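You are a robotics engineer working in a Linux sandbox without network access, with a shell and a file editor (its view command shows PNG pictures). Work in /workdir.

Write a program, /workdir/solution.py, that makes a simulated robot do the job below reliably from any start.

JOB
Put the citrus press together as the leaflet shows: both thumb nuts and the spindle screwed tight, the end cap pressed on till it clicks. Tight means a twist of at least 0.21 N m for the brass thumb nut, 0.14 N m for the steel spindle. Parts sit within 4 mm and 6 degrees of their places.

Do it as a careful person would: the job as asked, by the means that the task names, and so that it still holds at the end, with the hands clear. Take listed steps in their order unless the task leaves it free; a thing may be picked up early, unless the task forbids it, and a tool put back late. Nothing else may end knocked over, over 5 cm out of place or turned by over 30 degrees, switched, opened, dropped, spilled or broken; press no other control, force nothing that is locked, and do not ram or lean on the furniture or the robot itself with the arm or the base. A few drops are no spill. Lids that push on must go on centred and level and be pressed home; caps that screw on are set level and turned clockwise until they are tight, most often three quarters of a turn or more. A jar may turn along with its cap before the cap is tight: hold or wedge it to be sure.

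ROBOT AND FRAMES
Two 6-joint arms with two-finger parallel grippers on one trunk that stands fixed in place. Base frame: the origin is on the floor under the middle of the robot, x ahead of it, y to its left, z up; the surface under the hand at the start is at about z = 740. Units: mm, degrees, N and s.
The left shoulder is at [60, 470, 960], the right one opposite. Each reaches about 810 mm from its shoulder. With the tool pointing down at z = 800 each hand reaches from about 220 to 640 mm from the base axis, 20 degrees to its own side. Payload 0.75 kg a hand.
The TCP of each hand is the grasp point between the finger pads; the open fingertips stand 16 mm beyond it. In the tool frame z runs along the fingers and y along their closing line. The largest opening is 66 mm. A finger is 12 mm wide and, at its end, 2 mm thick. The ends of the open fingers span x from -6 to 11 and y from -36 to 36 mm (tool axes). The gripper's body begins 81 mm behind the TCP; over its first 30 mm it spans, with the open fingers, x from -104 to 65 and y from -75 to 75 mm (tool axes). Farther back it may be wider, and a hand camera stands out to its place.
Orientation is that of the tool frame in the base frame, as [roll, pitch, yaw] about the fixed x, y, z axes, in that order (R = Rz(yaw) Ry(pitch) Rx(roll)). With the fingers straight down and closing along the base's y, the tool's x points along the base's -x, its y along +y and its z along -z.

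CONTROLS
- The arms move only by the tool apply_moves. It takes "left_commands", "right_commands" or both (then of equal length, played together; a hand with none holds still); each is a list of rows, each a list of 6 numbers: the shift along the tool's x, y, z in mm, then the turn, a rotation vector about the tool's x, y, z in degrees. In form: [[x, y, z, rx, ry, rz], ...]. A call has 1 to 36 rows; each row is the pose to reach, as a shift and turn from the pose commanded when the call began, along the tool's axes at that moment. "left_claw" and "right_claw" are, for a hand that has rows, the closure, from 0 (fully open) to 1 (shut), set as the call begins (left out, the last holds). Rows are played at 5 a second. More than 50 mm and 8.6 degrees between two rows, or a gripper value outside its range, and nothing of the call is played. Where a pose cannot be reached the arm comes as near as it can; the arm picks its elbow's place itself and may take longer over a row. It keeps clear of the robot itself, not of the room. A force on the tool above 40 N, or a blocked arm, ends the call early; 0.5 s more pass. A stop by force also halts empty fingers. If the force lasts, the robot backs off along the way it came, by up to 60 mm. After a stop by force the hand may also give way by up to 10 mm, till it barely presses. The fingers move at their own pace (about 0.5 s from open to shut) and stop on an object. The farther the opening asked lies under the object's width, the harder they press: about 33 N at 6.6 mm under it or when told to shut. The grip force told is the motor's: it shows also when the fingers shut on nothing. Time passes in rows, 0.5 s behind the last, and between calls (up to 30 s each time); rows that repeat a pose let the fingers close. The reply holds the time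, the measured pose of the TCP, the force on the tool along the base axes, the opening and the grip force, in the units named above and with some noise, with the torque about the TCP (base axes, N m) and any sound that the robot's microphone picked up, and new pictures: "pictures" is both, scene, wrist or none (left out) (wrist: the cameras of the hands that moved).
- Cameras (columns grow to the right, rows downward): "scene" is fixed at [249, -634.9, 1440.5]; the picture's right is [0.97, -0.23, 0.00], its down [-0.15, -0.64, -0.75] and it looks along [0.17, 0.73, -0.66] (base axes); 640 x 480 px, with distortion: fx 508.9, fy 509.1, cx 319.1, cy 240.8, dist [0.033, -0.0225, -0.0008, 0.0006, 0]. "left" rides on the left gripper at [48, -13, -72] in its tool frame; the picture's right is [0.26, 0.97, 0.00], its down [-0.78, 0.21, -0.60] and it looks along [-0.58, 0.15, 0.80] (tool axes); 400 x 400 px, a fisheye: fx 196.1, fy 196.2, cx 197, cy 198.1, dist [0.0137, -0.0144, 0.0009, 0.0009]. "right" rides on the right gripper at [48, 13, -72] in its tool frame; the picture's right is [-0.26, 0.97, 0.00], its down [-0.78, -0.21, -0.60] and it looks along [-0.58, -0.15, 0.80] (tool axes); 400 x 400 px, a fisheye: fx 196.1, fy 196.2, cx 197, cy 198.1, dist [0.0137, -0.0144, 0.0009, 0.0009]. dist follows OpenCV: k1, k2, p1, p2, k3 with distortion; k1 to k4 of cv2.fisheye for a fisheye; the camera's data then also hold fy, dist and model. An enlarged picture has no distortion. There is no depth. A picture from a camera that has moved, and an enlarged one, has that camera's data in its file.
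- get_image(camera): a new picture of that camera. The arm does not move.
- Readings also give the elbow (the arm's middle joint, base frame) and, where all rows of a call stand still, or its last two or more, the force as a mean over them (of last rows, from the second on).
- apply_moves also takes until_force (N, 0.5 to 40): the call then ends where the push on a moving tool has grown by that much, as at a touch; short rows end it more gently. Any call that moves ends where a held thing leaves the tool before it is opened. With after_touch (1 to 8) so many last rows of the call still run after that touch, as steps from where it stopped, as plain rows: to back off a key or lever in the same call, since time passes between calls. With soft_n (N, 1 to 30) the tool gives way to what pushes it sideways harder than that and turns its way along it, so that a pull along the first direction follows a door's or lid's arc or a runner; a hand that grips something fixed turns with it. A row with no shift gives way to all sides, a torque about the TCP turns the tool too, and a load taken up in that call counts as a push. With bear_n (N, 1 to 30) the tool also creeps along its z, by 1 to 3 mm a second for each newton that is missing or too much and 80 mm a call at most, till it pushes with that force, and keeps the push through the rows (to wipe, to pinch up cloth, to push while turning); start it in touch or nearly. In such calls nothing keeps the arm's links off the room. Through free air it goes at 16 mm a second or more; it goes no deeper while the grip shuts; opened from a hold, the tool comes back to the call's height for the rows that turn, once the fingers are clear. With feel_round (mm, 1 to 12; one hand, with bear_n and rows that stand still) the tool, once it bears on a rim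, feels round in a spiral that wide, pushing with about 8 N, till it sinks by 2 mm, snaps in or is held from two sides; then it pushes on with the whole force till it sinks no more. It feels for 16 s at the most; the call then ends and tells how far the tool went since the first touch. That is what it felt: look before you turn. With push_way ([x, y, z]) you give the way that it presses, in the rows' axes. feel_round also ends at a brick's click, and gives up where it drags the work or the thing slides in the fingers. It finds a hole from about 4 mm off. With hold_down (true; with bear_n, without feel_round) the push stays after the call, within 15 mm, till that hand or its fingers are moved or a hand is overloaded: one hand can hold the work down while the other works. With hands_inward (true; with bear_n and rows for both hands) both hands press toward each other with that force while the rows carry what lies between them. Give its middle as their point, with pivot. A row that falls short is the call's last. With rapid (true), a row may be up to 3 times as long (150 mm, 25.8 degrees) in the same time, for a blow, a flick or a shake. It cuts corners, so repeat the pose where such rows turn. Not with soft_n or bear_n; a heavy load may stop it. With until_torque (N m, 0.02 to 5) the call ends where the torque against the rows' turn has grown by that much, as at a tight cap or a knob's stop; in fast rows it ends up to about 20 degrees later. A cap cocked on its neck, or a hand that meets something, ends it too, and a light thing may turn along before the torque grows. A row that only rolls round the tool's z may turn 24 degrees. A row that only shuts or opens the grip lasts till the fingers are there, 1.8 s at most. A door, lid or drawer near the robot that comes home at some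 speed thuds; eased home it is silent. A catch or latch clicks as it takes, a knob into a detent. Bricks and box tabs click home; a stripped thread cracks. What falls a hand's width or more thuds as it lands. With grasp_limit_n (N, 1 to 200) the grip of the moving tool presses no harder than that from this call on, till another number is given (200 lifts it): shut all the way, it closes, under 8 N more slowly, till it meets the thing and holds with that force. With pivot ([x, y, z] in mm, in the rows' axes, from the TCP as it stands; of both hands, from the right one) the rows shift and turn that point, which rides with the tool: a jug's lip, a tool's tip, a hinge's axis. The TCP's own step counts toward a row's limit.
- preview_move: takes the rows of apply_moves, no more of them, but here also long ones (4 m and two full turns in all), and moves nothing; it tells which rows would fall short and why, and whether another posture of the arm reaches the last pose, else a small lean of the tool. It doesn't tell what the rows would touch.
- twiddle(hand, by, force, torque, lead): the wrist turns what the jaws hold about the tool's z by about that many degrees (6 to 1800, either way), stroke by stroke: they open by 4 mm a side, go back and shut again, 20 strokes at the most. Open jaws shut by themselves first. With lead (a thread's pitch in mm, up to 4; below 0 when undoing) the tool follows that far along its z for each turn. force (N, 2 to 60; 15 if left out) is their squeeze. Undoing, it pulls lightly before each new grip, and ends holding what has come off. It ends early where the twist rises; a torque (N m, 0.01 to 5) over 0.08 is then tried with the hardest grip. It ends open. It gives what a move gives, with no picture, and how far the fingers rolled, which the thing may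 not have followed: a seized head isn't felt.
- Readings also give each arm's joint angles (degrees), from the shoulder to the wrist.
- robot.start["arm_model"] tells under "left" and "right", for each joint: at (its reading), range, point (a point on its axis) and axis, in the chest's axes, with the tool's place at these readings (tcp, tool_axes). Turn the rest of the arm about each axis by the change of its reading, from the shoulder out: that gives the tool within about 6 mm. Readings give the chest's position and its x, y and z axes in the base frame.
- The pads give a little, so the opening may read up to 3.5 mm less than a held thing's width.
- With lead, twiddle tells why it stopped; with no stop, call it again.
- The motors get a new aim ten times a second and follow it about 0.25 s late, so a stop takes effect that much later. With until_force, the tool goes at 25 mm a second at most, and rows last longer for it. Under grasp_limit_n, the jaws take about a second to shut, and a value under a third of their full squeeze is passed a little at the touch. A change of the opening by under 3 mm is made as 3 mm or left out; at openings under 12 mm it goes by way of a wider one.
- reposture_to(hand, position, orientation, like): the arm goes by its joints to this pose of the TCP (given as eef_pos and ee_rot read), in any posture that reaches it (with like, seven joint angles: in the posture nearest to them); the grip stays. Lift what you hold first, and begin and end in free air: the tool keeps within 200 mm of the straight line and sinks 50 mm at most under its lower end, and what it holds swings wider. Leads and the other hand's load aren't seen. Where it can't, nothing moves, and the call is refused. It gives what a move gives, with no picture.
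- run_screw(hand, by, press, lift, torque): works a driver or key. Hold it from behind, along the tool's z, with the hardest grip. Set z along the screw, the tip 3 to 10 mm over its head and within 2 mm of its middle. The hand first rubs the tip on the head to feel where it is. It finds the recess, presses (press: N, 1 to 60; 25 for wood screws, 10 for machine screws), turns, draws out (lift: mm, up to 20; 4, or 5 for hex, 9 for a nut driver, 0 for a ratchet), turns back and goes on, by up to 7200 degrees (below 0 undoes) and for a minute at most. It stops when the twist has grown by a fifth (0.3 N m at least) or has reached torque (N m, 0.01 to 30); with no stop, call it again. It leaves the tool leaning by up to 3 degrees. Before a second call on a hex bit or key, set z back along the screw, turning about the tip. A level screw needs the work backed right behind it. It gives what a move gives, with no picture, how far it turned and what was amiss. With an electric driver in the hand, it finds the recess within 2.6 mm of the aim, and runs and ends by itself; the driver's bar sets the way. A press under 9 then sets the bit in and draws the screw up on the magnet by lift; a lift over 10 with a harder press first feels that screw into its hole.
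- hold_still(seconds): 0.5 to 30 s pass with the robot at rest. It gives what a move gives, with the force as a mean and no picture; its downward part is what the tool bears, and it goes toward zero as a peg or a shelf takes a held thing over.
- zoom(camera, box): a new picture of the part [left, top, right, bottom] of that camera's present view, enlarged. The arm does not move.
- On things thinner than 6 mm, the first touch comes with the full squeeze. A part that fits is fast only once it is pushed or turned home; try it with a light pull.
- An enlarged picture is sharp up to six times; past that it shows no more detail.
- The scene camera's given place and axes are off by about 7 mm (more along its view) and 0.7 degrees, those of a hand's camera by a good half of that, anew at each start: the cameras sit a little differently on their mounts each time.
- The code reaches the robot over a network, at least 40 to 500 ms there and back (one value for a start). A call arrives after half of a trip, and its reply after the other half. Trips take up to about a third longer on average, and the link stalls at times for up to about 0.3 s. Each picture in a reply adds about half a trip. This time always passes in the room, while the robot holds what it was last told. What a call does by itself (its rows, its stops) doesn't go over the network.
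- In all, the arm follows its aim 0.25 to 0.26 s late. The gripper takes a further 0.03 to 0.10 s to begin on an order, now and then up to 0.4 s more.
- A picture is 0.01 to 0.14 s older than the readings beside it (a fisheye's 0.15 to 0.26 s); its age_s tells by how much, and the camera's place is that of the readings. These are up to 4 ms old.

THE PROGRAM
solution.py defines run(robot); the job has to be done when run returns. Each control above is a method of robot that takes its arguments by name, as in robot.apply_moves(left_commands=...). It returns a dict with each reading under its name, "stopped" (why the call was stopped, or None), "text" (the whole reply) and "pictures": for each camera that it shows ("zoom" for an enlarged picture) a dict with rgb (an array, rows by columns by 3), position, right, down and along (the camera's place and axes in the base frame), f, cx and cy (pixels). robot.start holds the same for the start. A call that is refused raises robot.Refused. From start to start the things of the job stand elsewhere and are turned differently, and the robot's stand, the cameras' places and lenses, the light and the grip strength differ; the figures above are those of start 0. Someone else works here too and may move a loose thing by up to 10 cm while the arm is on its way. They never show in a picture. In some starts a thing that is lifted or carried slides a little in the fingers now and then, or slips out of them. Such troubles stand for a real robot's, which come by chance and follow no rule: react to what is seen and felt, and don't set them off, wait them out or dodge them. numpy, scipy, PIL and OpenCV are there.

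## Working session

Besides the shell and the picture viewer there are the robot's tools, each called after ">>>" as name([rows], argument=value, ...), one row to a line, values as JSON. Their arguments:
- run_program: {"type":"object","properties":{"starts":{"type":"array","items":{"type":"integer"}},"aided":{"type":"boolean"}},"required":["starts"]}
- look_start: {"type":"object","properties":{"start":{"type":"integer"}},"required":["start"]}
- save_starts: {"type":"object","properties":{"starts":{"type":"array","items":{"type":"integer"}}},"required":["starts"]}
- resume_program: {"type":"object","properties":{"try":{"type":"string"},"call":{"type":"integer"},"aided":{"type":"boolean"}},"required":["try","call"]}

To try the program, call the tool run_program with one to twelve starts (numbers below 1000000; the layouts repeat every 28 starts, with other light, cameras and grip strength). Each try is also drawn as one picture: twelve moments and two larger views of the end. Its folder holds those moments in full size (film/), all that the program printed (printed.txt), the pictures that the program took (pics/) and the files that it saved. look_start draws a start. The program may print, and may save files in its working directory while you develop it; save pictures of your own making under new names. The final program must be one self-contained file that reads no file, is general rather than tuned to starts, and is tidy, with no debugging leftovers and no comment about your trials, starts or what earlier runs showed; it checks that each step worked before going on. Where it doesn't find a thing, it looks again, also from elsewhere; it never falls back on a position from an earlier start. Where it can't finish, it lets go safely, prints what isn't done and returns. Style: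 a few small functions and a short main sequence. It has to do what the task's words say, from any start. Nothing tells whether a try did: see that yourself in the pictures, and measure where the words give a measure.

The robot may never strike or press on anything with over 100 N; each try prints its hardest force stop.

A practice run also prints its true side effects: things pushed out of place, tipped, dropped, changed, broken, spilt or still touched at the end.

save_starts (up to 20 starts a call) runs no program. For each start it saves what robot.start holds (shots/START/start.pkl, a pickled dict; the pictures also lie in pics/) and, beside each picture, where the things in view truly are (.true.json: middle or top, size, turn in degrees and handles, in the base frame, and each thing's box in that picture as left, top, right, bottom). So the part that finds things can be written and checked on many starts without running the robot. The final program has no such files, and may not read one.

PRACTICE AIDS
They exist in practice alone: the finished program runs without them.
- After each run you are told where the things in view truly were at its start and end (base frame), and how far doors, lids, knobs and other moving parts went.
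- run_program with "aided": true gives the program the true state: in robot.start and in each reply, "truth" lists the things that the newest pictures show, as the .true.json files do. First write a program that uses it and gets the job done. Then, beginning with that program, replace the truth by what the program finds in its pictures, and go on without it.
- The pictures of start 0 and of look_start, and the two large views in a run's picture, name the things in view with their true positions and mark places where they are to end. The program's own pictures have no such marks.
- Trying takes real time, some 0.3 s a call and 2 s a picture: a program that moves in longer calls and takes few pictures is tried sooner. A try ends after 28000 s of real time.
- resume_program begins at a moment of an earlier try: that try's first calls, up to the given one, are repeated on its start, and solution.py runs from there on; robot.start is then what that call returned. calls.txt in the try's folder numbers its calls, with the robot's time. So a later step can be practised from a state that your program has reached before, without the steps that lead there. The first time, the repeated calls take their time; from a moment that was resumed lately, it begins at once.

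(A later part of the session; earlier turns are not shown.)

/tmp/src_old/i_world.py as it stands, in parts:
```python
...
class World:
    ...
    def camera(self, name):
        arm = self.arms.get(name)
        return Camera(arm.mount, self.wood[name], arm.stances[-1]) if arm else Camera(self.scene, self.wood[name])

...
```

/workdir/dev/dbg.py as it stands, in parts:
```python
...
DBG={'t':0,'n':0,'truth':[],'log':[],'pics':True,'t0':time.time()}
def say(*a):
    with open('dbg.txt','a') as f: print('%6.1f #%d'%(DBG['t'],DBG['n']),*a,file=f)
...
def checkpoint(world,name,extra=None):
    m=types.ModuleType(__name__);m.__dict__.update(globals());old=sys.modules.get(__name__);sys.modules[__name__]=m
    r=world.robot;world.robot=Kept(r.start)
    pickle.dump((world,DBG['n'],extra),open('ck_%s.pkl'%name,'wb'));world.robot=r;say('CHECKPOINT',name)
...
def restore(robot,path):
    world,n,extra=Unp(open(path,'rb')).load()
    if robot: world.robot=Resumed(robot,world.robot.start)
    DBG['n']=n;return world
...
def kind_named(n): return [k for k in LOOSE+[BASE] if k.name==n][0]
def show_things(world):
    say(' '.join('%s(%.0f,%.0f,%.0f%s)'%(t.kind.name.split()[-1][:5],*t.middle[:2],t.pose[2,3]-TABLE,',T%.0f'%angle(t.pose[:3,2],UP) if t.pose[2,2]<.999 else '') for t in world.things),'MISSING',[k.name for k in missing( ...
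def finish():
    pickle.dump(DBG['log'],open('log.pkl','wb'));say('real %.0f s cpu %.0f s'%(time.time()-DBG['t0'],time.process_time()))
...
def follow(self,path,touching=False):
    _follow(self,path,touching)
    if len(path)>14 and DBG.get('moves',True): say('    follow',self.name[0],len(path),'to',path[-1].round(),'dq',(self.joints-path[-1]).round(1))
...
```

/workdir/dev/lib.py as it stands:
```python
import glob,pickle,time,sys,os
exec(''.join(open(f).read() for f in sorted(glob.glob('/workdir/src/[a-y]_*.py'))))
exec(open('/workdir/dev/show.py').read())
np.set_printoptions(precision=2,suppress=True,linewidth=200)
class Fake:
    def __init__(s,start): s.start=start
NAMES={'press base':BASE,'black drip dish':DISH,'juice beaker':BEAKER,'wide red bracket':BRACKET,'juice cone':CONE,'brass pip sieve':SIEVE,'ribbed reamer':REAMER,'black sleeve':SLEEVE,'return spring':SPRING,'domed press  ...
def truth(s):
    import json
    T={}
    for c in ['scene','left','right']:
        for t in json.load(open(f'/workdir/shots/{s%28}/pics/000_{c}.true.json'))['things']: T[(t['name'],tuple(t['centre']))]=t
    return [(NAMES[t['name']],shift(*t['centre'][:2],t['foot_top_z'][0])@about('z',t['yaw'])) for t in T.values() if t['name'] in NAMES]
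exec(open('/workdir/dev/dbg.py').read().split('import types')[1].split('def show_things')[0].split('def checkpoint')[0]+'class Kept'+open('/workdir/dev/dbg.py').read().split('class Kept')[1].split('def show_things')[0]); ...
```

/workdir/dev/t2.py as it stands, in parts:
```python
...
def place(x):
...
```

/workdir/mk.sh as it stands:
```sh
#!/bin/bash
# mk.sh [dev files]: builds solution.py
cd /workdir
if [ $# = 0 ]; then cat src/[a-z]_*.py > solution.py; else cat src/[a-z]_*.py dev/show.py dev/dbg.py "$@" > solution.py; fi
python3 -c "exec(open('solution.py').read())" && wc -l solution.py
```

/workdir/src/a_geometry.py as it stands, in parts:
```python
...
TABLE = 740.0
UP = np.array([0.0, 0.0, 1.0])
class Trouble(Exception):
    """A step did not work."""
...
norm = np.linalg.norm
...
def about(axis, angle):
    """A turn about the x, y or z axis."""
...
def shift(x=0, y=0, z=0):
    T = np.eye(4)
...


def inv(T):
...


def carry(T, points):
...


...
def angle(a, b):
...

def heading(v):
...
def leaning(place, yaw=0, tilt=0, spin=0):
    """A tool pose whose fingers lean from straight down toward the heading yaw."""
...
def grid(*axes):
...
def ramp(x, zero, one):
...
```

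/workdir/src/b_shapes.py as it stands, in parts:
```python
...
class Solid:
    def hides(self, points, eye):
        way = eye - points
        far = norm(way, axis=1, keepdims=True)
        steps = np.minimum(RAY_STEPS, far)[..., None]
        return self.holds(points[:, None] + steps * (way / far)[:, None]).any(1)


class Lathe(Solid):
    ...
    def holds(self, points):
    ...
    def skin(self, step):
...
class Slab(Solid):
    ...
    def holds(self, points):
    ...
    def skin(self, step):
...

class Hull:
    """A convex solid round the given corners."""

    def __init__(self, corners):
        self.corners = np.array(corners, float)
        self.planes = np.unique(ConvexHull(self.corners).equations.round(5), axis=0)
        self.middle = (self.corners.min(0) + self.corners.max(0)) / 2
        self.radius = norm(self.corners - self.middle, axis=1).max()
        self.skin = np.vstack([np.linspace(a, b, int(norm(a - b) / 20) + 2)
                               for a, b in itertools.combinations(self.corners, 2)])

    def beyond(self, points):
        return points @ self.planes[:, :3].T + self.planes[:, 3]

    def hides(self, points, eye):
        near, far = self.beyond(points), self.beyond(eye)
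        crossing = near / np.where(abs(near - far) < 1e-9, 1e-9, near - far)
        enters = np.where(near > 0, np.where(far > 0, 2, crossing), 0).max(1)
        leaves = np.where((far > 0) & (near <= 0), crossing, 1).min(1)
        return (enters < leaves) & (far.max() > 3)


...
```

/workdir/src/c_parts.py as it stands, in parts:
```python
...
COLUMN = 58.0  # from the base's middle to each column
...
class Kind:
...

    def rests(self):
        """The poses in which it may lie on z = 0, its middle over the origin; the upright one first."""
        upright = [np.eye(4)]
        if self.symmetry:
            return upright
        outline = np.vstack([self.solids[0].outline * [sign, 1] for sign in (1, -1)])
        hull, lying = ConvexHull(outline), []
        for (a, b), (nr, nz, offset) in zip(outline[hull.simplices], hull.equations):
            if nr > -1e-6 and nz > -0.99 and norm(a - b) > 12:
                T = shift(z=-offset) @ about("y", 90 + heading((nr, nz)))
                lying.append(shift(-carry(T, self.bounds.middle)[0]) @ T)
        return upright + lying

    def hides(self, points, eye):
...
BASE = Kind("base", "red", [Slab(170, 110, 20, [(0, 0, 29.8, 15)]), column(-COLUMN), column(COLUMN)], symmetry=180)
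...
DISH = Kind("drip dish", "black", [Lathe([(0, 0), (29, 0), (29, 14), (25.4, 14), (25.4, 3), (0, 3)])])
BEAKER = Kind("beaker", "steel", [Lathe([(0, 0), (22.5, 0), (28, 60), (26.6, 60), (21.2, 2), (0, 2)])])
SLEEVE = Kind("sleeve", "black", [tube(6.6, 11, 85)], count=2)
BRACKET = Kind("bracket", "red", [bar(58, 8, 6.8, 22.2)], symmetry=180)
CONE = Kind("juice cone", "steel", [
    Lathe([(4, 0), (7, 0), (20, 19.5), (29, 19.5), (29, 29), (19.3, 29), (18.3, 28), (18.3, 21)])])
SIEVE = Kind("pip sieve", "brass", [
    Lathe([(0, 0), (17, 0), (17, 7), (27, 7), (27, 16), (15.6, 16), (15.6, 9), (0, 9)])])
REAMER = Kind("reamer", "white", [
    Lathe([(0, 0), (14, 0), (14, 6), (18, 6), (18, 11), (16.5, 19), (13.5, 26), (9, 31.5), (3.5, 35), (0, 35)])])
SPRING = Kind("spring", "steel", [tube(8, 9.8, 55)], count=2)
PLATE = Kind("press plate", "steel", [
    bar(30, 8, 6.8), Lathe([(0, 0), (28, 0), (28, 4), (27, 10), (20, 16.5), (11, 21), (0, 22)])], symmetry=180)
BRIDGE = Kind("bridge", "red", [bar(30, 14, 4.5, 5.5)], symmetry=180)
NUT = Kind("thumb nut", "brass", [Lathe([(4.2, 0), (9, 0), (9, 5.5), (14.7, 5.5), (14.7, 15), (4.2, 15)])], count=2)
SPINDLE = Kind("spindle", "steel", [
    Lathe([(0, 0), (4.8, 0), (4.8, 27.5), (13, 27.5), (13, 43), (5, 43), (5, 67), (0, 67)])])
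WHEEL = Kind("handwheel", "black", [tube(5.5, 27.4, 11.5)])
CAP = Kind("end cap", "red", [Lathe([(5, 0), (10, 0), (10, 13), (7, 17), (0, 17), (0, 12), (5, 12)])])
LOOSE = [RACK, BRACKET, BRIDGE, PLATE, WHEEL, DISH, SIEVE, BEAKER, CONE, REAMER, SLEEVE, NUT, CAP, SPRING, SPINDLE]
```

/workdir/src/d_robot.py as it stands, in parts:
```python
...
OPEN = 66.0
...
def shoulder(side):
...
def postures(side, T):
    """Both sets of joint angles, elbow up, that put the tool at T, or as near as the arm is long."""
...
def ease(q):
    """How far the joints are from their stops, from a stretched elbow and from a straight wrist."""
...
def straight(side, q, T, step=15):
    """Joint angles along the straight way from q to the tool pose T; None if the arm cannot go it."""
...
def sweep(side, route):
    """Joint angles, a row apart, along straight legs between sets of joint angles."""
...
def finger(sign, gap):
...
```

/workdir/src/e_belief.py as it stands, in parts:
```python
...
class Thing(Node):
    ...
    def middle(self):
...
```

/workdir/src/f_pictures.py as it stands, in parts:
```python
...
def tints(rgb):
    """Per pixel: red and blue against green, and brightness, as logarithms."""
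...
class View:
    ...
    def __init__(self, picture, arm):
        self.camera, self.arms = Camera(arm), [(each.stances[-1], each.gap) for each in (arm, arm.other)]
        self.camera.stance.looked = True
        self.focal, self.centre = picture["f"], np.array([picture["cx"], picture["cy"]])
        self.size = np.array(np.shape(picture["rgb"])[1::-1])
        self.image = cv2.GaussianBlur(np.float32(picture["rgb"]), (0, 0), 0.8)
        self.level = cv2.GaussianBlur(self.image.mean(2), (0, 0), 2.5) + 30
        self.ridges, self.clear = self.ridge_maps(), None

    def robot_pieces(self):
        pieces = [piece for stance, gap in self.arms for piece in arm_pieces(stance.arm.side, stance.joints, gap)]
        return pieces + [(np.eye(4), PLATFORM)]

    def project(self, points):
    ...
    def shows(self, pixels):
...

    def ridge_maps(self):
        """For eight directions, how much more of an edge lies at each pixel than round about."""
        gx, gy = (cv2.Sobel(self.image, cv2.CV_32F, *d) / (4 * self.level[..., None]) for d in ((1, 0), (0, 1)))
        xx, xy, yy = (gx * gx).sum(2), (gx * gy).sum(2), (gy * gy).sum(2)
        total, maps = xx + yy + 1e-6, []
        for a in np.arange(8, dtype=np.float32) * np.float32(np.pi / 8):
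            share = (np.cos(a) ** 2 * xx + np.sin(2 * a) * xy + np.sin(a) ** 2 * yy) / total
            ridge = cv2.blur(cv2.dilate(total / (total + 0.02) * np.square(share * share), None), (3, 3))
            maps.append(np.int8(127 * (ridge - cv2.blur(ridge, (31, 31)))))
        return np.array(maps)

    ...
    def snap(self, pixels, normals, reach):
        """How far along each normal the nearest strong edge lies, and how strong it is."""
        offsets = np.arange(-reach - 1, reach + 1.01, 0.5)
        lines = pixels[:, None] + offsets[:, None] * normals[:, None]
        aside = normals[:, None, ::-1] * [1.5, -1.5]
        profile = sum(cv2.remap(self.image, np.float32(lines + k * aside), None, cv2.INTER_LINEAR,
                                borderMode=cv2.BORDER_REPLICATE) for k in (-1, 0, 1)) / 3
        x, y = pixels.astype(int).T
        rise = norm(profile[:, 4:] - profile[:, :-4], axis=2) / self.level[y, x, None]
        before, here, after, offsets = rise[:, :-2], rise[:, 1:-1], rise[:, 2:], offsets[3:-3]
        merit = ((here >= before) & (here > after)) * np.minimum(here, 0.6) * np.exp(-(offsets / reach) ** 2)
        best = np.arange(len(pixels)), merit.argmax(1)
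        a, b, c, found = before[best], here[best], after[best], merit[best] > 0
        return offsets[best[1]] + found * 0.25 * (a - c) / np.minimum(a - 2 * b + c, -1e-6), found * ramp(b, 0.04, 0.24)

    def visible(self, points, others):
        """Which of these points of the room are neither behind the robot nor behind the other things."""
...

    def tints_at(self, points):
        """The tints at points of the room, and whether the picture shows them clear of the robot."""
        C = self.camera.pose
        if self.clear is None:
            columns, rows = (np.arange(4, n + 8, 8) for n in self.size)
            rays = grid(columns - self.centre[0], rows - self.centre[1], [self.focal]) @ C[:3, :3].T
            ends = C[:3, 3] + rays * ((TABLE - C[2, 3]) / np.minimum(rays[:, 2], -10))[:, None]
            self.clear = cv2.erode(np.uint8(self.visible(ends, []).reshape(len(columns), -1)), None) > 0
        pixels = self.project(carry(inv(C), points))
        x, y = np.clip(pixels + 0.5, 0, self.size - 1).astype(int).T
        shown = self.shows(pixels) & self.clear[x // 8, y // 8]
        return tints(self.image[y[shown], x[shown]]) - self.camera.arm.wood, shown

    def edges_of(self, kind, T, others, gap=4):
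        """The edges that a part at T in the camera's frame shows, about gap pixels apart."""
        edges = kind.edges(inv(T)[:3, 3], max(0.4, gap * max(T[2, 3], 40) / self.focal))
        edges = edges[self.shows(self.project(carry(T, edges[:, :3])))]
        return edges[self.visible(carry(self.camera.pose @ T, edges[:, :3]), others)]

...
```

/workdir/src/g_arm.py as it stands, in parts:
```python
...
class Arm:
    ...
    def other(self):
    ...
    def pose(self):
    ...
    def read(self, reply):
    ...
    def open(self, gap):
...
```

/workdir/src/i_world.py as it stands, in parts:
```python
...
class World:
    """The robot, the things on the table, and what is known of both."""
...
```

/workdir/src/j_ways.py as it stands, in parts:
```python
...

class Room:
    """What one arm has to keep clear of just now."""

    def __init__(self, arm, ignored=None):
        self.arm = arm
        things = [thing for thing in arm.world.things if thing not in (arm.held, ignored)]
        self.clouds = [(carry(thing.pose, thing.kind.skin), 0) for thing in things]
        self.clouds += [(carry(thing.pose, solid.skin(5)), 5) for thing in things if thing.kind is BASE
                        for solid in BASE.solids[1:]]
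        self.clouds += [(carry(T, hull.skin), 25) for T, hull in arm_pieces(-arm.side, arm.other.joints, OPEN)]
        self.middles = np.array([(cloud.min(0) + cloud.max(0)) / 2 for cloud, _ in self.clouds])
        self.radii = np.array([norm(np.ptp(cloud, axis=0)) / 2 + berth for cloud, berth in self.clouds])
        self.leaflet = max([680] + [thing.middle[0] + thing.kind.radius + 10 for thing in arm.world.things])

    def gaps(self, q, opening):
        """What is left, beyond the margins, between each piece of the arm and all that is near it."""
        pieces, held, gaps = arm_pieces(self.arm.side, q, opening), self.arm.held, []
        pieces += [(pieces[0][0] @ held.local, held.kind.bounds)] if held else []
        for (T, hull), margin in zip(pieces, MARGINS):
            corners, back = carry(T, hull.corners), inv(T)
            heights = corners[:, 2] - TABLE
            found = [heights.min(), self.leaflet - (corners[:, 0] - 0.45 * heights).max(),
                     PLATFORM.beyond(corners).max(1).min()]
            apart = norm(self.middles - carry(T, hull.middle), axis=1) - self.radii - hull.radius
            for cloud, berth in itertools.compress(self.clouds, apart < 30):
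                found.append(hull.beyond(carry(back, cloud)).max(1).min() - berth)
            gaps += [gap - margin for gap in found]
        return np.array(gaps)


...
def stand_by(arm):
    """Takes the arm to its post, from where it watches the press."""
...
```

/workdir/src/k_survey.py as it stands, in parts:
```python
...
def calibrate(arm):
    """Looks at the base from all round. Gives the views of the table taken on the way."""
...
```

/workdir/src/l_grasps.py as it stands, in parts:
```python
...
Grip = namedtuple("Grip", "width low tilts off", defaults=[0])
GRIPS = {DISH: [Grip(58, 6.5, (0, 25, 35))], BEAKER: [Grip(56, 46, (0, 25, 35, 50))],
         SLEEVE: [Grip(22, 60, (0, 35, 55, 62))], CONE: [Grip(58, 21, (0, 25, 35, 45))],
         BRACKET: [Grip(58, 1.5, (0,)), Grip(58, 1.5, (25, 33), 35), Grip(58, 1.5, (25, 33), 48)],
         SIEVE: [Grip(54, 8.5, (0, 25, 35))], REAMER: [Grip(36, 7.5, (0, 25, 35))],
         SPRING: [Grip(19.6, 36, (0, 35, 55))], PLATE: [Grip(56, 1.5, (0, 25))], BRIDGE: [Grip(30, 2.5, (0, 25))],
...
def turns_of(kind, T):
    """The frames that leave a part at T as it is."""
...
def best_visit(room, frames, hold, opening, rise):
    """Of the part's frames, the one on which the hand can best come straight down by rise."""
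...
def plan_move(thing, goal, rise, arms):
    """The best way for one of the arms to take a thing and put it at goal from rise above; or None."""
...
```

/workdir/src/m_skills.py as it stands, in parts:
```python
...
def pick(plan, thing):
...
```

>>> run_program(starts=[1])

```text
start 1: the program ran to its end; ended at 109 s after 112 calls; force stops 0; side effects: none; picture: runs/013_start1/film.png
truly, at the start (base frame, mm): press base middle [449.0, 123.0, 857.0], turned -88.0 degrees; black drip dish middle [628.0, 314.0, 747.0], turned -85.0 degrees; juice beaker middle [708.0, 296.0, 770.0], turned 82.0 degrees; wide red bracket middle [539.0, 308.0, 744.0], turned -92.0 degrees; juice cone middle [352.0, -39.0, 754.0], turned -156.0 degrees; brass pip sieve middle [295.0, -163.0, 748.0], turned -110.0 degrees; ribbed reamer middle [314.0, -246.0, 757.0], turned -56.0 degrees; black sleeve middle [642.0, -131.0, 782.0], turned 98.0 degrees; return spring middle [519.0, -287.0, 767.0], turned 11.0 degrees; black sleeve middle [548.0, -28.0, 782.0], turned 60.0 degrees; return spring middle [385.0, -222.0, 767.0], turned 22.0 degrees; domed press plate middle [381.0, 322.0, 751.0], turned -88.0 degrees; narrow red bridge middle [299.0, 342.0, 747.0], turned -78.0 degrees; black handwheel middle [336.0, 193.0, 746.0], turned 79.0 degrees; brass thumb nut middle [357.0, 115.0, 747.0], turned 83.0 degrees; brass thumb nut middle [546.0, 162.0, 747.0], turned 58.0 degrees
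truly, at the end (base frame, mm): press base middle [449.0, 123.0, 857.0], turned -88.0 degrees; black drip dish middle [628.0, 314.0, 747.0], turned -85.0 degrees; juice beaker middle [708.0, 296.0, 770.0], turned 82.0 degrees; wide red bracket middle [539.0, 308.0, 744.0], turned -92.0 degrees; juice cone middle [352.0, -39.0, 754.0], turned -156.0 degrees; brass pip sieve middle [295.0, -163.0, 748.0], turned -110.0 degrees; black sleeve middle [642.0, -131.0, 782.0], turned 98.0 degrees; return spring middle [519.0, -287.0, 767.0], turned 11.0 degrees; black sleeve middle [548.0, -28.0, 782.0], turned 60.0 degrees; return spring middle [385.0, -222.0, 767.0], turned 22.0 degrees; domed press plate middle [381.0, 322.0, 751.0], turned -88.0 degrees; narrow red bridge middle [299.0, 342.0, 747.0], turned -78.0 degrees; black handwheel middle [336.0, 193.0, 746.0], turned 79.0 degrees; brass thumb nut middle [357.0, 115.0, 747.0], turned 83.0 degrees; brass thumb nut middle [546.0, 162.0, 747.0], turned 58.0 degrees; steel spindle middle [594.0, 29.0, 753.0], turned 11.0 degrees
```

```bash
cd /workdir/runs/013_start1 && tail -40 dbg.txt | cut -c1-400
```

```text
  23.3 #32   look l r130 base 0.78 n248 s0.1
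  30.1 #39   look l r130 base 0.92 n338 s3.4
  34.1 #46   look l r130 base 0.81 n291 s1.4
  39.6 #54   look l r130 base 0.81 n573 s1.2
  49.9 #56     follow l 42 to [ -17.  -19.  128.  -57.   39. -111.] dq [-0.1  0.3 -0.6  0.3  0.1 -0.1]
  49.9 #57   look l r130 base 0.84 n600 s1.5
  57.0 #59     follow l 26 to [ -8.  18.  73. -35. 101.  13.] dq [ 0.  -0.  -0.   0.3 -0.  -0. ]
  57.0 #60   look l r130 base 0.83 n516 s0.7
  62.7 #71   look r r130 base 0.83 n174 s0.5
  70.0 #81   look r r130 base 0.82 n432 s1.9
  74.0 #88   look r r130 base 0.75 n168 s0.7
  78.1 #95   look r r130 base 0.92 n236 s1.4
  86.6 #103     follow r 26 to [ 57. -13. 117. -25.  27. -62.] dq [ 0.1 -0.1  0.4 -0.1 -0.5  0.1]
  86.6 #104   look r r130 base 0.76 n725 s1.1
  98.4 #107     follow r 46 to [  4.  -4. 132.  94.  72.  62.] dq [ 0.1 -0.5 -0.  -0.2 -0.2 -0. ]
  98.4 #108   look r r130 base 0.76 n706 s1.9
 104.8 #110     follow r 23 to [  1.  19.  83.  56. 100. -31.] dq [ 0.  -0.1  0.7 -0.1  0.  -0. ]
 104.8 #111   look r r130 base 0.81 n543 s2.3
 108.4 #112 base(448,126,-0) rack(505,-168,-0) brack(539,311,-0) bridg(298,345,-0) plate(380,325,-0) handw(336,195,-0) dish(626,318,-0) sieve(294,-162,-0) beake(706,300,-0) cone(352,-38,-0) reame(314,-246,-0) sleev(643,-130,-0) sleev(547,-26,-0) nut(546,165,-0) nut(357,117,-0) cap(309,101,-0) sprin(385,-221,-0) sprin(519,-286,-0) MISSING ['spindle']
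 108.4 #112 CHECKPOINT survey
 108.4 #112 NO PLAN drip dish
 108.4 #112 Traceback (most recent call last):
  File "solution.py", line 1519, in run
    for i,s in enumerate(STEPS): step(world,*s);checkpoint(world,str(i))
                                 ~~~~^^^^^^^^^^
  File "solution.py", line 1491, in step
    if not plans: say('NO PLAN',k.name);raise Trouble('no plan')
                                        ^^^^^^^^^^^^^^^^^^^^^^^^
<run_path>.Trouble: no plan

 108.4 #112 real 130 s cpu 50 s
```

```bash
cd /workdir && cat dev/u3.py | head -40; cat > /tmp/a.py <<'E'
exec(open('/workdir/dev/lib.py').read())
w=restore(None,'/workdir/runs/013_start1/ck_survey.pkl')
t=[t for t in w.things if t.kind is DISH][0]
goal=w.base.pose@shift(0,0,15)
for arm in w.arms:
    here,there=Room(arm),Room(arm,t)
    for cost,grip,hold in holds(t.kind):
        t0=time.time()
        pl=best_visit(there,turns_of(t.kind,goal),hold,66,245);pk=best_visit(here,turns_of(t.kind,t.pose),hold,66,90)
        print(arm.name,round(angle(hold[:3,2],-UP)),pl and (round(pl.cost,1),pl.above),pk and (round(pk.cost,1),pk.above),'%.1f s'%(time.time()-t0))
E
python3 /tmp/a.py
```

```text
exec(open('/workdir/dev/lib.py').read())
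st=pickle.load(open('/workdir/shots/1/start.pkl','rb'));w=World(Fake(st))
for k,T in truth(1):
    t=Thing(k);w.settle(t,T)
    if k is BASE:w.base=t
for a in w.arms:
    m=np.array([1,a.side,1])
    q=facing(a,POSTS[a.name],w.base.middle);print('post',q,ease(q));a.stances[-1].reading=q
    for p,t,s in OUTLOOKS: q=postures(a.side,leaning(p*m,t*a.side,s))[0];print(q,ease(q),norm(tool_at(a.side,q)[:3,3]-p*m))
    for p,s in BASE_LOOKS: q=facing(a,p*m,w.base.middle,[s*a.side]);print(q,ease(q),norm(tool_at(a.side,q)[:3,3]-p*m))
STEPS = [(DISH, 0, 15), (BEAKER, 0, 18), (SLEEVE, -COLUMN, 20), (SLEEVE, COLUMN, 20), (BRACKET, 0, 105), (CONE, 0, 93.5), (SIEVE, 0, 115.5), (REAMER, 0, 125.5), (SPRING, -COLUMN, 113),(SPRING, COLUMN, 113), (PLATE, 0, 168), (BRIDGE, 0, 206.5), (NUT, -COLUMN, 220.5),(NUT, COLUMN, 220.5), (WHEEL, 0, 236)]
done=[];STEPS=[]
for k,x,z in STEPS:
    t=[t for t in w.things if t.kind is k and t not in done][0];t0=time.time();goal=w.base.pose@shift(x,0,z)
    p=plan_move(t,goal,max(260-z,50),w.arms)
    print(k.name,'%.1fs'%(time.time()-t0),p and (round(p.cost,2),p.arm.name,p.grip.off,'tilt %.0f'%angle(p.hold[:3,2],-UP),p.pick.above,p.place.above))
    t.parent=None;t.local=goal;done.append(t)
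left 0 None (np.float64(2.4), array([-15.07,  58.49,  34.2 ,   0.  ,  87.34,  14.97])) 0.3 s
left 25 None (np.float64(1.1), array([-15.07,  36.92,  78.26,   0.02,  39.85,  -0.05])) 0.3 s
left 25 None (np.float64(1.5), array([  -9.96,   39.19,   74.77,  -19.44,   46.86, -133.96])) 0.3 s
left 35 None (np.float64(1.3), array([ -8.04,  36.29,  83.11, -35.2 ,  36.78,  61.15])) 0.4 s
left 35 None (np.float64(1.4), array([  -7.81,   36.29,   84.11,  -36.1 ,   36.08, -117.58])) 0.3 s
right 0 None None 0.0 s
right 25 None None 0.0 s
right 25 None None 0.0 s
right 35 None None 0.0 s
right 35 None None 0.0 s
```

```bash
cd /workdir && sed -i 's/DISH: \[Grip(58, 6.5, (0, 25, 35))\]/DISH: [Grip(58, 6.5, (0, 25, 35, 45))]/; s/SIEVE: \[Grip(54, 8.5, (0, 25, 35))\]/SIEVE: [Grip(54, 8.5, (0, 25, 35, 45))]/; s/REAMER: \[Grip(36, 7.5, (0, 25, 35))\]/REAMER: [Grip(36, 7.5, (0, 25, 35, 45))]/' src/l_grasps.py && cat > /tmp/a.py <<'E'
exec(open('/workdir/dev/lib.py').read())
w=restore(None,'/workdir/runs/013_start1/ck_survey.pkl')
STEPS = [(DISH, 0, 15), (BEAKER, 0, 18), (SLEEVE, -COLUMN, 20), (SLEEVE, COLUMN, 20), (BRACKET, 0, 105), (CONE, 0, 93.5), (SIEVE, 0, 115.5), (REAMER, 0, 125.5), (SPRING, -COLUMN, 113),(SPRING, COLUMN, 113), (PLATE, 0, 168), (BRIDGE, 0, 206.5), (NUT, -COLUMN, 220.5),(NUT, COLUMN, 220.5), (WHEEL, 0, 236),(CAP,0,248)]
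done=[]
for k,x,z in STEPS:
    t=[t for t in w.things if t.kind is k and t not in done][0];t0=time.time();goal=w.base.pose@shift(x,0,z)
    p=plan_move(t,goal,max(260-z,50),w.arms)
    print(k.name,'%.1fs'%(time.time()-t0),p and (round(p.cost,2),p.arm.name,p.grip.off,'tilt %.0f'%angle(p.hold[:3,2],-UP),p.pick.above.round(),p.place.above.round()))
    t.parent=None;t.local=goal;done.append(t)
E
python3 /tmp/a.py
```

```text
drip dish 1.1s (np.float64(4.89), 'left', 0, 'tilt 45', array([ -24.,   35.,   91., -120.,  -31.,   94.]), array([ -55.,   14.,   90., -136.,  -56.,  106.]))
beaker 1.1s (np.float64(3.85), 'left', 0, 'tilt 50', array([-21.,  42.,  71.,  48.,  29., -63.]), array([ -56.,   11.,   88., -131.,  -58.,  105.]))
sleeve 2.1s (np.float64(3.52), 'right', 0, 'tilt 55', array([  24.,   41.,   74., -122.,  -23.,  110.]), array([ 47.,  32.,  57.,  33.,  45., -41.]))
sleeve 1.9s None
bracket 0.2s (np.float64(5.22), 'left', 48, 'tilt 33', array([  0.,  36.,  84., -37.,  66., 109.]), array([-26.,  13.,  86., -31.,  67.,  71.]))
juice cone 1.6s (np.float64(4.4), 'left', 0, 'tilt 0', array([-60.,  58.,  33.,  -0.,  89.,  -9.]), array([-42.,  37.,  39.,   0., 104.,  19.]))
pip sieve 1.1s (np.float64(5.04), 'left', 0, 'tilt 45', array([-66.,  47.,  68., -31.,  25.,  41.]), array([-55.,  13.,  90.,  44.,  56., -74.]))
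reamer 1.1s None
spring 1.5s (np.float64(2.8), 'right', 0, 'tilt 55', array([ 49.,   6., 142.,  54., -30., -32.]), array([ 62.,  33.,  59., -38.,  44.,  49.]))
spring 1.5s None
press plate 0.2s (np.float64(2.05), 'left', 0, 'tilt 0', array([-24.,  12., 118.,   0.,  50.,  64.]), array([-42.,  36.,  45.,   0.,  99.,  46.]))
bridge 0.1s (np.float64(1.63), 'left', 0, 'tilt 0', array([-28.,  -1., 136.,   0.,  45.,  51.]), array([-42.,  36.,  45.,   0.,  99.,  46.]))
thumb nut 1.1s (np.float64(3.21), 'left', 0, 'tilt 25', array([-23.,  52.,  50., -26.,  79.,  94.]), array([-43.,  24.,  65.,  -8.,  68.,  18.]))
thumb nut 2.2s (np.float64(2.26), 'left', 0, 'tilt 25', array([-60.,  24., 102.,  31.,  49., -87.]), array([-32.,   9.,  87., -13.,  62.,  32.]))
handwheel 2.4s (np.float64(2.36), 'left', 0, 'tilt 0', array([-45.,  18., 109.,  -0.,  53., -82.]), array([-42.,  38.,  36.,   0., 106.,   4.]))
end cap 3.6s (np.float64(3.03), 'left', 0, 'tilt 25', array([-47.,  19., 110., -32.,  39.,  75.]), array([-44.,  15.,  74.,   6.,  67., -15.]))
```

```bash
cd /workdir && python3 - <<'E'
import re
s=open('src/c_parts.py').read()
old=s[s.index('    def rests(self):'):s.index('    def hides(self, points, eye):')]
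new='''    def rests(self):
        """The poses in which it may lie on z = 0, its middle over the origin; the upright one first."""
        if self.symmetry:
            return [np.eye(4)]
        outline = np.vstack([self.solids[0].outline * [sign, 1] for sign in (1, -1)])
        hull, centre, rests = ConvexHull(outline), [0, self.skin[:, 2].mean()], [np.eye(4)]
        for (a, b), (nr, nz, offset) in zip(outline[hull.simplices], hull.equations):
            if nr > -1e-6 and nz > -0.99 and norm(a - b) > 7.5 and 0 < (centre - a) @ (b - a) < (b - a) @ (b - a):
                T = shift(z=-offset) @ about("y", 90 + heading((nr, nz)))
                rests.append(shift(-carry(T, self.bounds.middle)[0]) @ T)
        return rests

'''
s=s.replace(old,new);open('src/c_parts.py','w').write(s)
s=open('src/j_ways.py').read()
old=s[s.index('class Room:'):s.index('        self.clouds += [(carry(T, hull.skin), 25)')]
new='''class Room:
    """What one arm has to keep clear of just now; or with some things supposed at other poses, or gone."""

    def __init__(self, arm, supposed=()):
        self.arm = arm
        poses = {**{thing: thing.pose for thing in arm.world.things if thing is not arm.held}, **dict(supposed)}
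        things = [(thing.kind, T) for thing, T in poses.items() if T is not None]
        self.clouds = [(carry(T, kind.skin), 0) for kind, T in things]
        self.clouds += [(carry(T, solid.skin(5)), 5) for kind, T in things if kind is BASE for solid in BASE.solids[1:]]
'''
s=s.replace(old,new);open('src/j_ways.py','w').write(s)
E
cat > src/l_grasps.py <<'E'
# ---------------------------------------------------------------- choosing a grasp

# A way to hold a part: its width there, how far down the fingers may reach, the tilts of the
# tool in order of preference, and how far from the middle.
Grip = namedtuple("Grip", "width low tilts off", defaults=[0])
GRIPS = {DISH: [Grip(58, 6.5, (0, 25, 35, 45))], BEAKER: [Grip(56, 46, (0, 25, 35, 50))],
         SLEEVE: [Grip(22, 60, (0, 35, 55, 62))], CONE: [Grip(58, 21, (0, 25, 35, 45))],
         BRACKET: [Grip(58, 1.5, (0,)), Grip(58, 1.5, (25, 33), 35), Grip(58, 1.5, (25, 33), 48)],
         SIEVE: [Grip(54, 8.5, (0, 25, 35, 45))], REAMER: [Grip(36, 7.5, (0, 25, 35, 45))],
         SPRING: [Grip(19.6, 36, (0, 35, 55))], PLATE: [Grip(56, 1.5, (0, 25))], BRIDGE: [Grip(30, 2.5, (0, 25))],
         NUT: [Grip(29.4, 6, (0, 25, 38))], SPINDLE: [Grip(26, 29, (0, 25, 40, 55, 90, 125))],
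         WHEEL: [Grip(54.8, 2, (0, 25, 35))], CAP: [Grip(20, 2.5, (0, 25, 35, 50))]}
PAD = shift(2, 0, 11)  # the spot of a tilted tool that comes on the part's axis
HOVER = 90

Visit = namedtuple("Visit", "cost frame above")
Move = namedtuple("Move", "cost thing arm hold pick place")


class Hold:
    """The tool's pose on a part."""

    def __init__(self, grip, tilt, spin):
        T = leaning((-grip.off, 0, 0), 0, tilt, spin) @ inv(PAD if tilt else shift(z=PAD[2, 3]))
        tip = finger(1, grip.width).corners[:4]
        self.pose = shift(z=grip.low - carry(T, tip)[:, 2].min()) @ T
        self.width, self.opening, self.tilt = grip.width, min(grip.width + 16, OPEN), tilt
        self.cost = min(tilt, 60) / 30 + grip.off / 50


HOLDS = {kind: [Hold(grip, tilt, spin) for grip in grips for tilt in grip.tilts for spin in (0, 180) if tilt or not spin]
         for kind, grips in GRIPS.items()}


def turns_of(kind, T):
    """The frames that leave a part at T as it is."""
    first = 0 if kind.symmetry else heading(UP @ T[:3, :3] + [1e-3, 0, 0])
    return [T @ about("z", first + turn) for turn in range(0, 360, kind.symmetry or 15)]


def best_visit(room, frames, hold, rise):
    """Of the part's frames, the one on which the hand can best come straight down by rise."""
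    side, options, best = room.arm.side, [], None
    for frame in frames:
        T = frame @ hold.pose
        for q in postures(side, T) if T[2, 2] < -0.4 else ():
            path = ease(q) > 0 and straight(side, q, shift(z=rise) @ T, 25)
            worst = min(map(ease, [q] + path)) if path else 0
            if worst > 4:
                options.append((2 * ramp(worst, 30, 0) ** 2 + norm(q[3:]) / 300 + 3 * abs(T[2, 1]), frame, [q] + path))
    for cost, frame, path in sorted(options, key=lambda option: option[0]):
        if best and cost > best.cost:
            break
        crowding = 0
        for q in path:
            gaps = room.gaps(q, hold.opening)
            crowding = max(crowding, (ramp(gaps, 12, 0) ** 2).sum() + 100 * (gaps.min() < 0))
            if crowding > 100:
                break
        if crowding < 100 and (best is None or cost + crowding / 2 < best.cost):
            best = Visit(cost + crowding / 2, frame, path[-1])
    return best


def visits(thing, T, rise=HOVER, most_tilt=180):
    """For a thing supposed at T: a function that gives an arm's best visit with a hold, or None."""
    room, frames = functools.cache(lambda arm: Room(arm, {thing: T})), turns_of(thing.kind, T)
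    return functools.cache(lambda arm, hold: hold.tilt <= most_tilt and best_visit(room(arm), frames, hold, rise))


def best_move(world, thing, picks, places):
    moves = [Move(hold.cost + pick.cost + place.cost, thing, arm, hold, pick, place)
             for arm in world.arms for hold in HOLDS[thing.kind]
             if (place := places(arm, hold)) and (pick := picks(arm, hold))]
    return min(moves, key=lambda move: move.cost, default=None)


def clearance(points, kind, T):
    """How far points of the table are, at least, from the outline of a part at T."""
    planes = ConvexHull(carry(T, kind.skin[::2])[:, :2]).equations
    return (points @ planes[:, :2].T + planes[:, 2]).max(-1)


def spots(world, thing, reserved=()):
    """Free poses for a thing on the table, the handiest first. Reserved are more (kind, pose) to keep off."""
    kind, places = thing.kind, grid(np.arange(240, 640, 15.0), np.arange(-450, 450, 15.0))
    taken = [(other.kind, other.pose) for other in world.things if other is not thing] + list(reserved)
    free = np.min([clearance(places, *each) - 15 * (each[0] is BASE) for each in taken], 0) - kind.radius
    on_table = world.tabletop.beyond(places).max(1) < -kind.radius
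    reaches = [norm(places - shoulder(side)[:2], axis=1) for side in (1, np.sign(thing.middle[1] + 1e-6))]
    merit = ramp(free, 0, 60) - sum(ramp(far, 480, 780) ** 2 + ramp(far, 330, 200) for far in reaches)
    merit[(free < 12) | ~on_table] = -np.inf
    rest = kind.rests()[kind is SPINDLE]
    for _ in range(12):
        if np.isfinite(merit.max()):
            place = places[merit.argmax()]
            merit[norm(places - place, axis=1) < 45] = -np.inf
            yaws = heading(place - shoulder(1)[:2]) + np.array([0, 45, -45, 90, -90, 135, -135, 180])
            for yaw in yaws[:8 if kind is SPINDLE else 4 if kind.symmetry else 1]:
                yield shift(*place, TABLE) @ about("z", yaw) @ rest


def next_move(world, things, goal, rise, most_tilt):
    """The move that takes one of the things to goal; else one to a spot from where it can get there.
    Tells which of the two it is."""
    ends = [(thing, visits(thing, thing.pose), visits(thing, goal, rise, most_tilt)) for thing in things]
    direct = [move for end in ends if (move := best_move(world, *end))]
    if direct:
        return min(direct, key=lambda move: move.cost), True
    relays = []
    for thing, here, there in ends:
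        for spot in spots(world, thing) if len(relays) < 3 else ():
            between = visits(thing, spot)
            second = best_move(world, thing, between, there)
            if first := second and best_move(world, thing, here, between):
                relays.append((first.cost + second.cost, first))
                if len(relays) == 3:
                    break
    if not relays:
        raise Trouble(f"the {things[0].kind.name} cannot be got to its place")
    return min(relays, key=lambda relay: relay[0])[1], False


E
python3 - <<'E'
s=open('/workdir/src/b_shapes.py').read()
print(s[s.index('class Hull'):s.index('def box')])
E
cat > /tmp/a.py <<'E'
exec(open('/workdir/dev/lib.py').read())
for k in LOOSE: print(k.name,[(round(angle(T[:3,2],UP)),round(T[2,3],1)) for T in k.rests()])
print(finger(1,20).corners[:4])
E
python3 /tmp/a.py
```

```text
class Hull:
    """A convex solid round the given corners."""

    def __init__(self, corners):
        self.corners = np.array(corners, float)
        self.planes = np.unique(ConvexHull(self.corners).equations.round(5), axis=0)
        self.middle = (self.corners.min(0) + self.corners.max(0)) / 2
        self.radius = norm(self.corners - self.middle, axis=1).max()
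        self.skin = np.vstack([np.linspace(a, b, int(norm(a - b) / 20) + 2)
                               for a, b in itertools.combinations(self.corners, 2)])

    def beyond(self, points):
        return points @ self.planes[:, :3].T + self.planes[:, 3]

    def hides(self, points, eye):
        near, far = self.beyond(points), self.beyond(eye)
        crossing = near / np.where(abs(near - far) < 1e-9, 1e-9, near - far)
        enters = np.where(near > 0, np.where(far > 0, 2, crossing), 0).max(1)
        leaves = np.where((far > 0) & (near <= 0), crossing, 1).min(1)
        return (enters < leaves) & (far.max() > 3)



rack [(0, np.float64(0.0))]
bracket [(0, np.float64(0.0))]
bridge [(0, np.float64(0.0))]
press plate [(0, np.float64(0.0))]
handwheel [(0, np.float64(0.0)), (90, np.float64(27.4)), (180, np.float64(11.5))]
drip dish [(0, np.float64(0.0)), (90, np.float64(29.0)), (180, np.float64(14.0))]
pip sieve [(0, np.float64(0.0)), (90, np.float64(27.0)), (180, np.float64(16.0))]
beaker [(0, np.float64(0.0)), (180, np.float64(60.0)), (85, np.float64(22.4))]
juice cone [(0, np.float64(0.0)), (42, np.float64(4.6)), (180, np.float64(29.0))]
reamer [(0, np.float64(0.0)), (113, np.float64(22.7)), (101, np.float64(19.7))]
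sleeve [(0, np.float64(0.0)), (90, np.float64(11.0)), (180, np.float64(85.0))]
thumb nut [(0, np.float64(0.0)), (90, np.float64(14.7)), (180, np.float64(15.0))]
end cap [(0, np.float64(0.0)), (180, np.float64(17.0)), (90, np.float64(10.0))]
spring [(0, np.float64(0.0)), (90, np.float64(9.8)), (180, np.float64(55.0))]
spindle [(0, np.float64(0.0)), (180, np.float64(67.0)), (90, np.float64(13.0))]
[[-3. 10. 16.]
 [-3. 12. 16.]
 [11. 10. 16.]
 [11. 12. 16.]]
```

```bash
cd /workdir && df -h . | tail -1 && python3 - <<'E'
s=open('src/c_parts.py').read()
s=s.replace("        return rests\n","        return sorted(rests, key=lambda T: -T[2, 2])\n");open('src/c_parts.py','w').write(s)
s=open('src/b_shapes.py').read()
s=s.replace('''        self.skin = np.vstack([np.linspace(a, b, int(norm(a - b) / 20) + 2)
                               for a, b in itertools.combinations(self.corners, 2)])

    def beyond(self, points):
        return points @ self.planes[:, :3].T + self.planes[:, 3]
''','''
    @functools.cached_property
    def skin(self):
        return np.vstack([np.linspace(a, b, int(norm(a - b) / 20) + 2)
                          for a, b in itertools.combinations(self.corners, 2)])

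    def beyond(self, points):
        return points @ self.planes[:, :-1].T + self.planes[:, -1]
''');open('src/b_shapes.py','w').write(s)
s=open('src/f_pictures.py').read()
old=s[s.index('        self.image = cv2.GaussianBlur'):s.index('    def robot_pieces')]
new='''        self.image = cv2.GaussianBlur(np.uint8(picture["rgb"]), (0, 0), 0.8)
        self.level = np.float16(cv2.GaussianBlur(self.image.mean(2), (0, 0), 2.5) + 30)

'''
s=s.replace(old,new)
s=s.replace('''    def ridge_maps(self):
''','''    @functools.cached_property
    def ridges(self):
''')
s=s.replace('''        profile = sum(cv2.remap(self.image, np.float32(lines + k * aside), None, cv2.INTER_LINEAR,
                                borderMode=cv2.BORDER_REPLICATE) for k in (-1, 0, 1)) / 3
''','''        image = np.float32(self.image)
        profile = sum(cv2.remap(image, np.float32(lines + k * aside), None, cv2.INTER_LINEAR,
                                borderMode=cv2.BORDER_REPLICATE) for k in (-1, 0, 1)) / 3
''')
old=s[s.index('    def tints_at'):s.index('    def edges_of')]
new='''    @functools.cached_property
    def clear(self):
        """For every eighth pixel, whether the robot is out of the way."""
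        C, (columns, rows) = self.camera.pose, (np.arange(4, n + 8, 8) for n in self.size)
        rays = grid(columns - self.centre[0], rows - self.centre[1], [self.focal]) @ C[:3, :3].T
        ends = C[:3, 3] + rays * ((TABLE - C[2, 3]) / np.minimum(rays[:, 2], -10))[:, None]
        return cv2.erode(np.uint8(self.visible(ends, []).reshape(len(columns), -1)), None) > 0

    def tints_at(self, points):
        """The tints at points of the room, and whether the picture shows them clear of the robot."""
        pixels = self.project(carry(inv(self.camera.pose), points))
        x, y = np.clip(pixels + 0.5, 0, self.size - 1).astype(int).T
        shown = self.shows(pixels) & self.clear[x // 8, y // 8]
        return tints(self.image[y[shown], x[shown]]) - self.camera.arm.wood, shown

'''
s=s.replace(old,new);open('src/f_pictures.py','w').write(s)
s=open('src/l_grasps.py').read()
s=s.replace('''    planes = ConvexHull(carry(T, kind.skin[::2])[:, :2]).equations
    return (points @ planes[:, :2].T + planes[:, 2]).max(-1)
''','''    return Hull(carry(T, kind.skin[::2])[:, :2]).beyond(points).max(-1)
''');open('src/l_grasps.py','w').write(s)
E
cat >> dev/dbg.py <<'E'
E
python3 - <<'E'
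s=open('/workdir/dev/dbg.py').read()
s=s.replace("def show_things(world):","View.__getstate__=lambda s:{k:v for k,v in s.__dict__.items() if k not in('ridges','clear')}\ndef show_things(world):")
open('/workdir/dev/dbg.py','w').write(s)
E
cat > dev/x5.py <<'E'
DBG['pics']=False;DBG['moves']=False
def run(robot):
    world=World(robot)
    try:
        for arm in world.arms: arm.follow(sweep(arm.side, [arm.joints, arm.joints - [0, 12, 0, 0, 0, 0]]))
        for arm in world.arms: stand_by(arm)
        views=[view for arm in world.arms for view in calibrate(arm)]
        checkpoint(world,'views',views)
    except Exception: say(traceback.format_exc())
    finish()
E
./mk.sh dev/x5.py
```

```text
/dev/vda        252G  2.6G   79G   4% /
1540 solution.py
```

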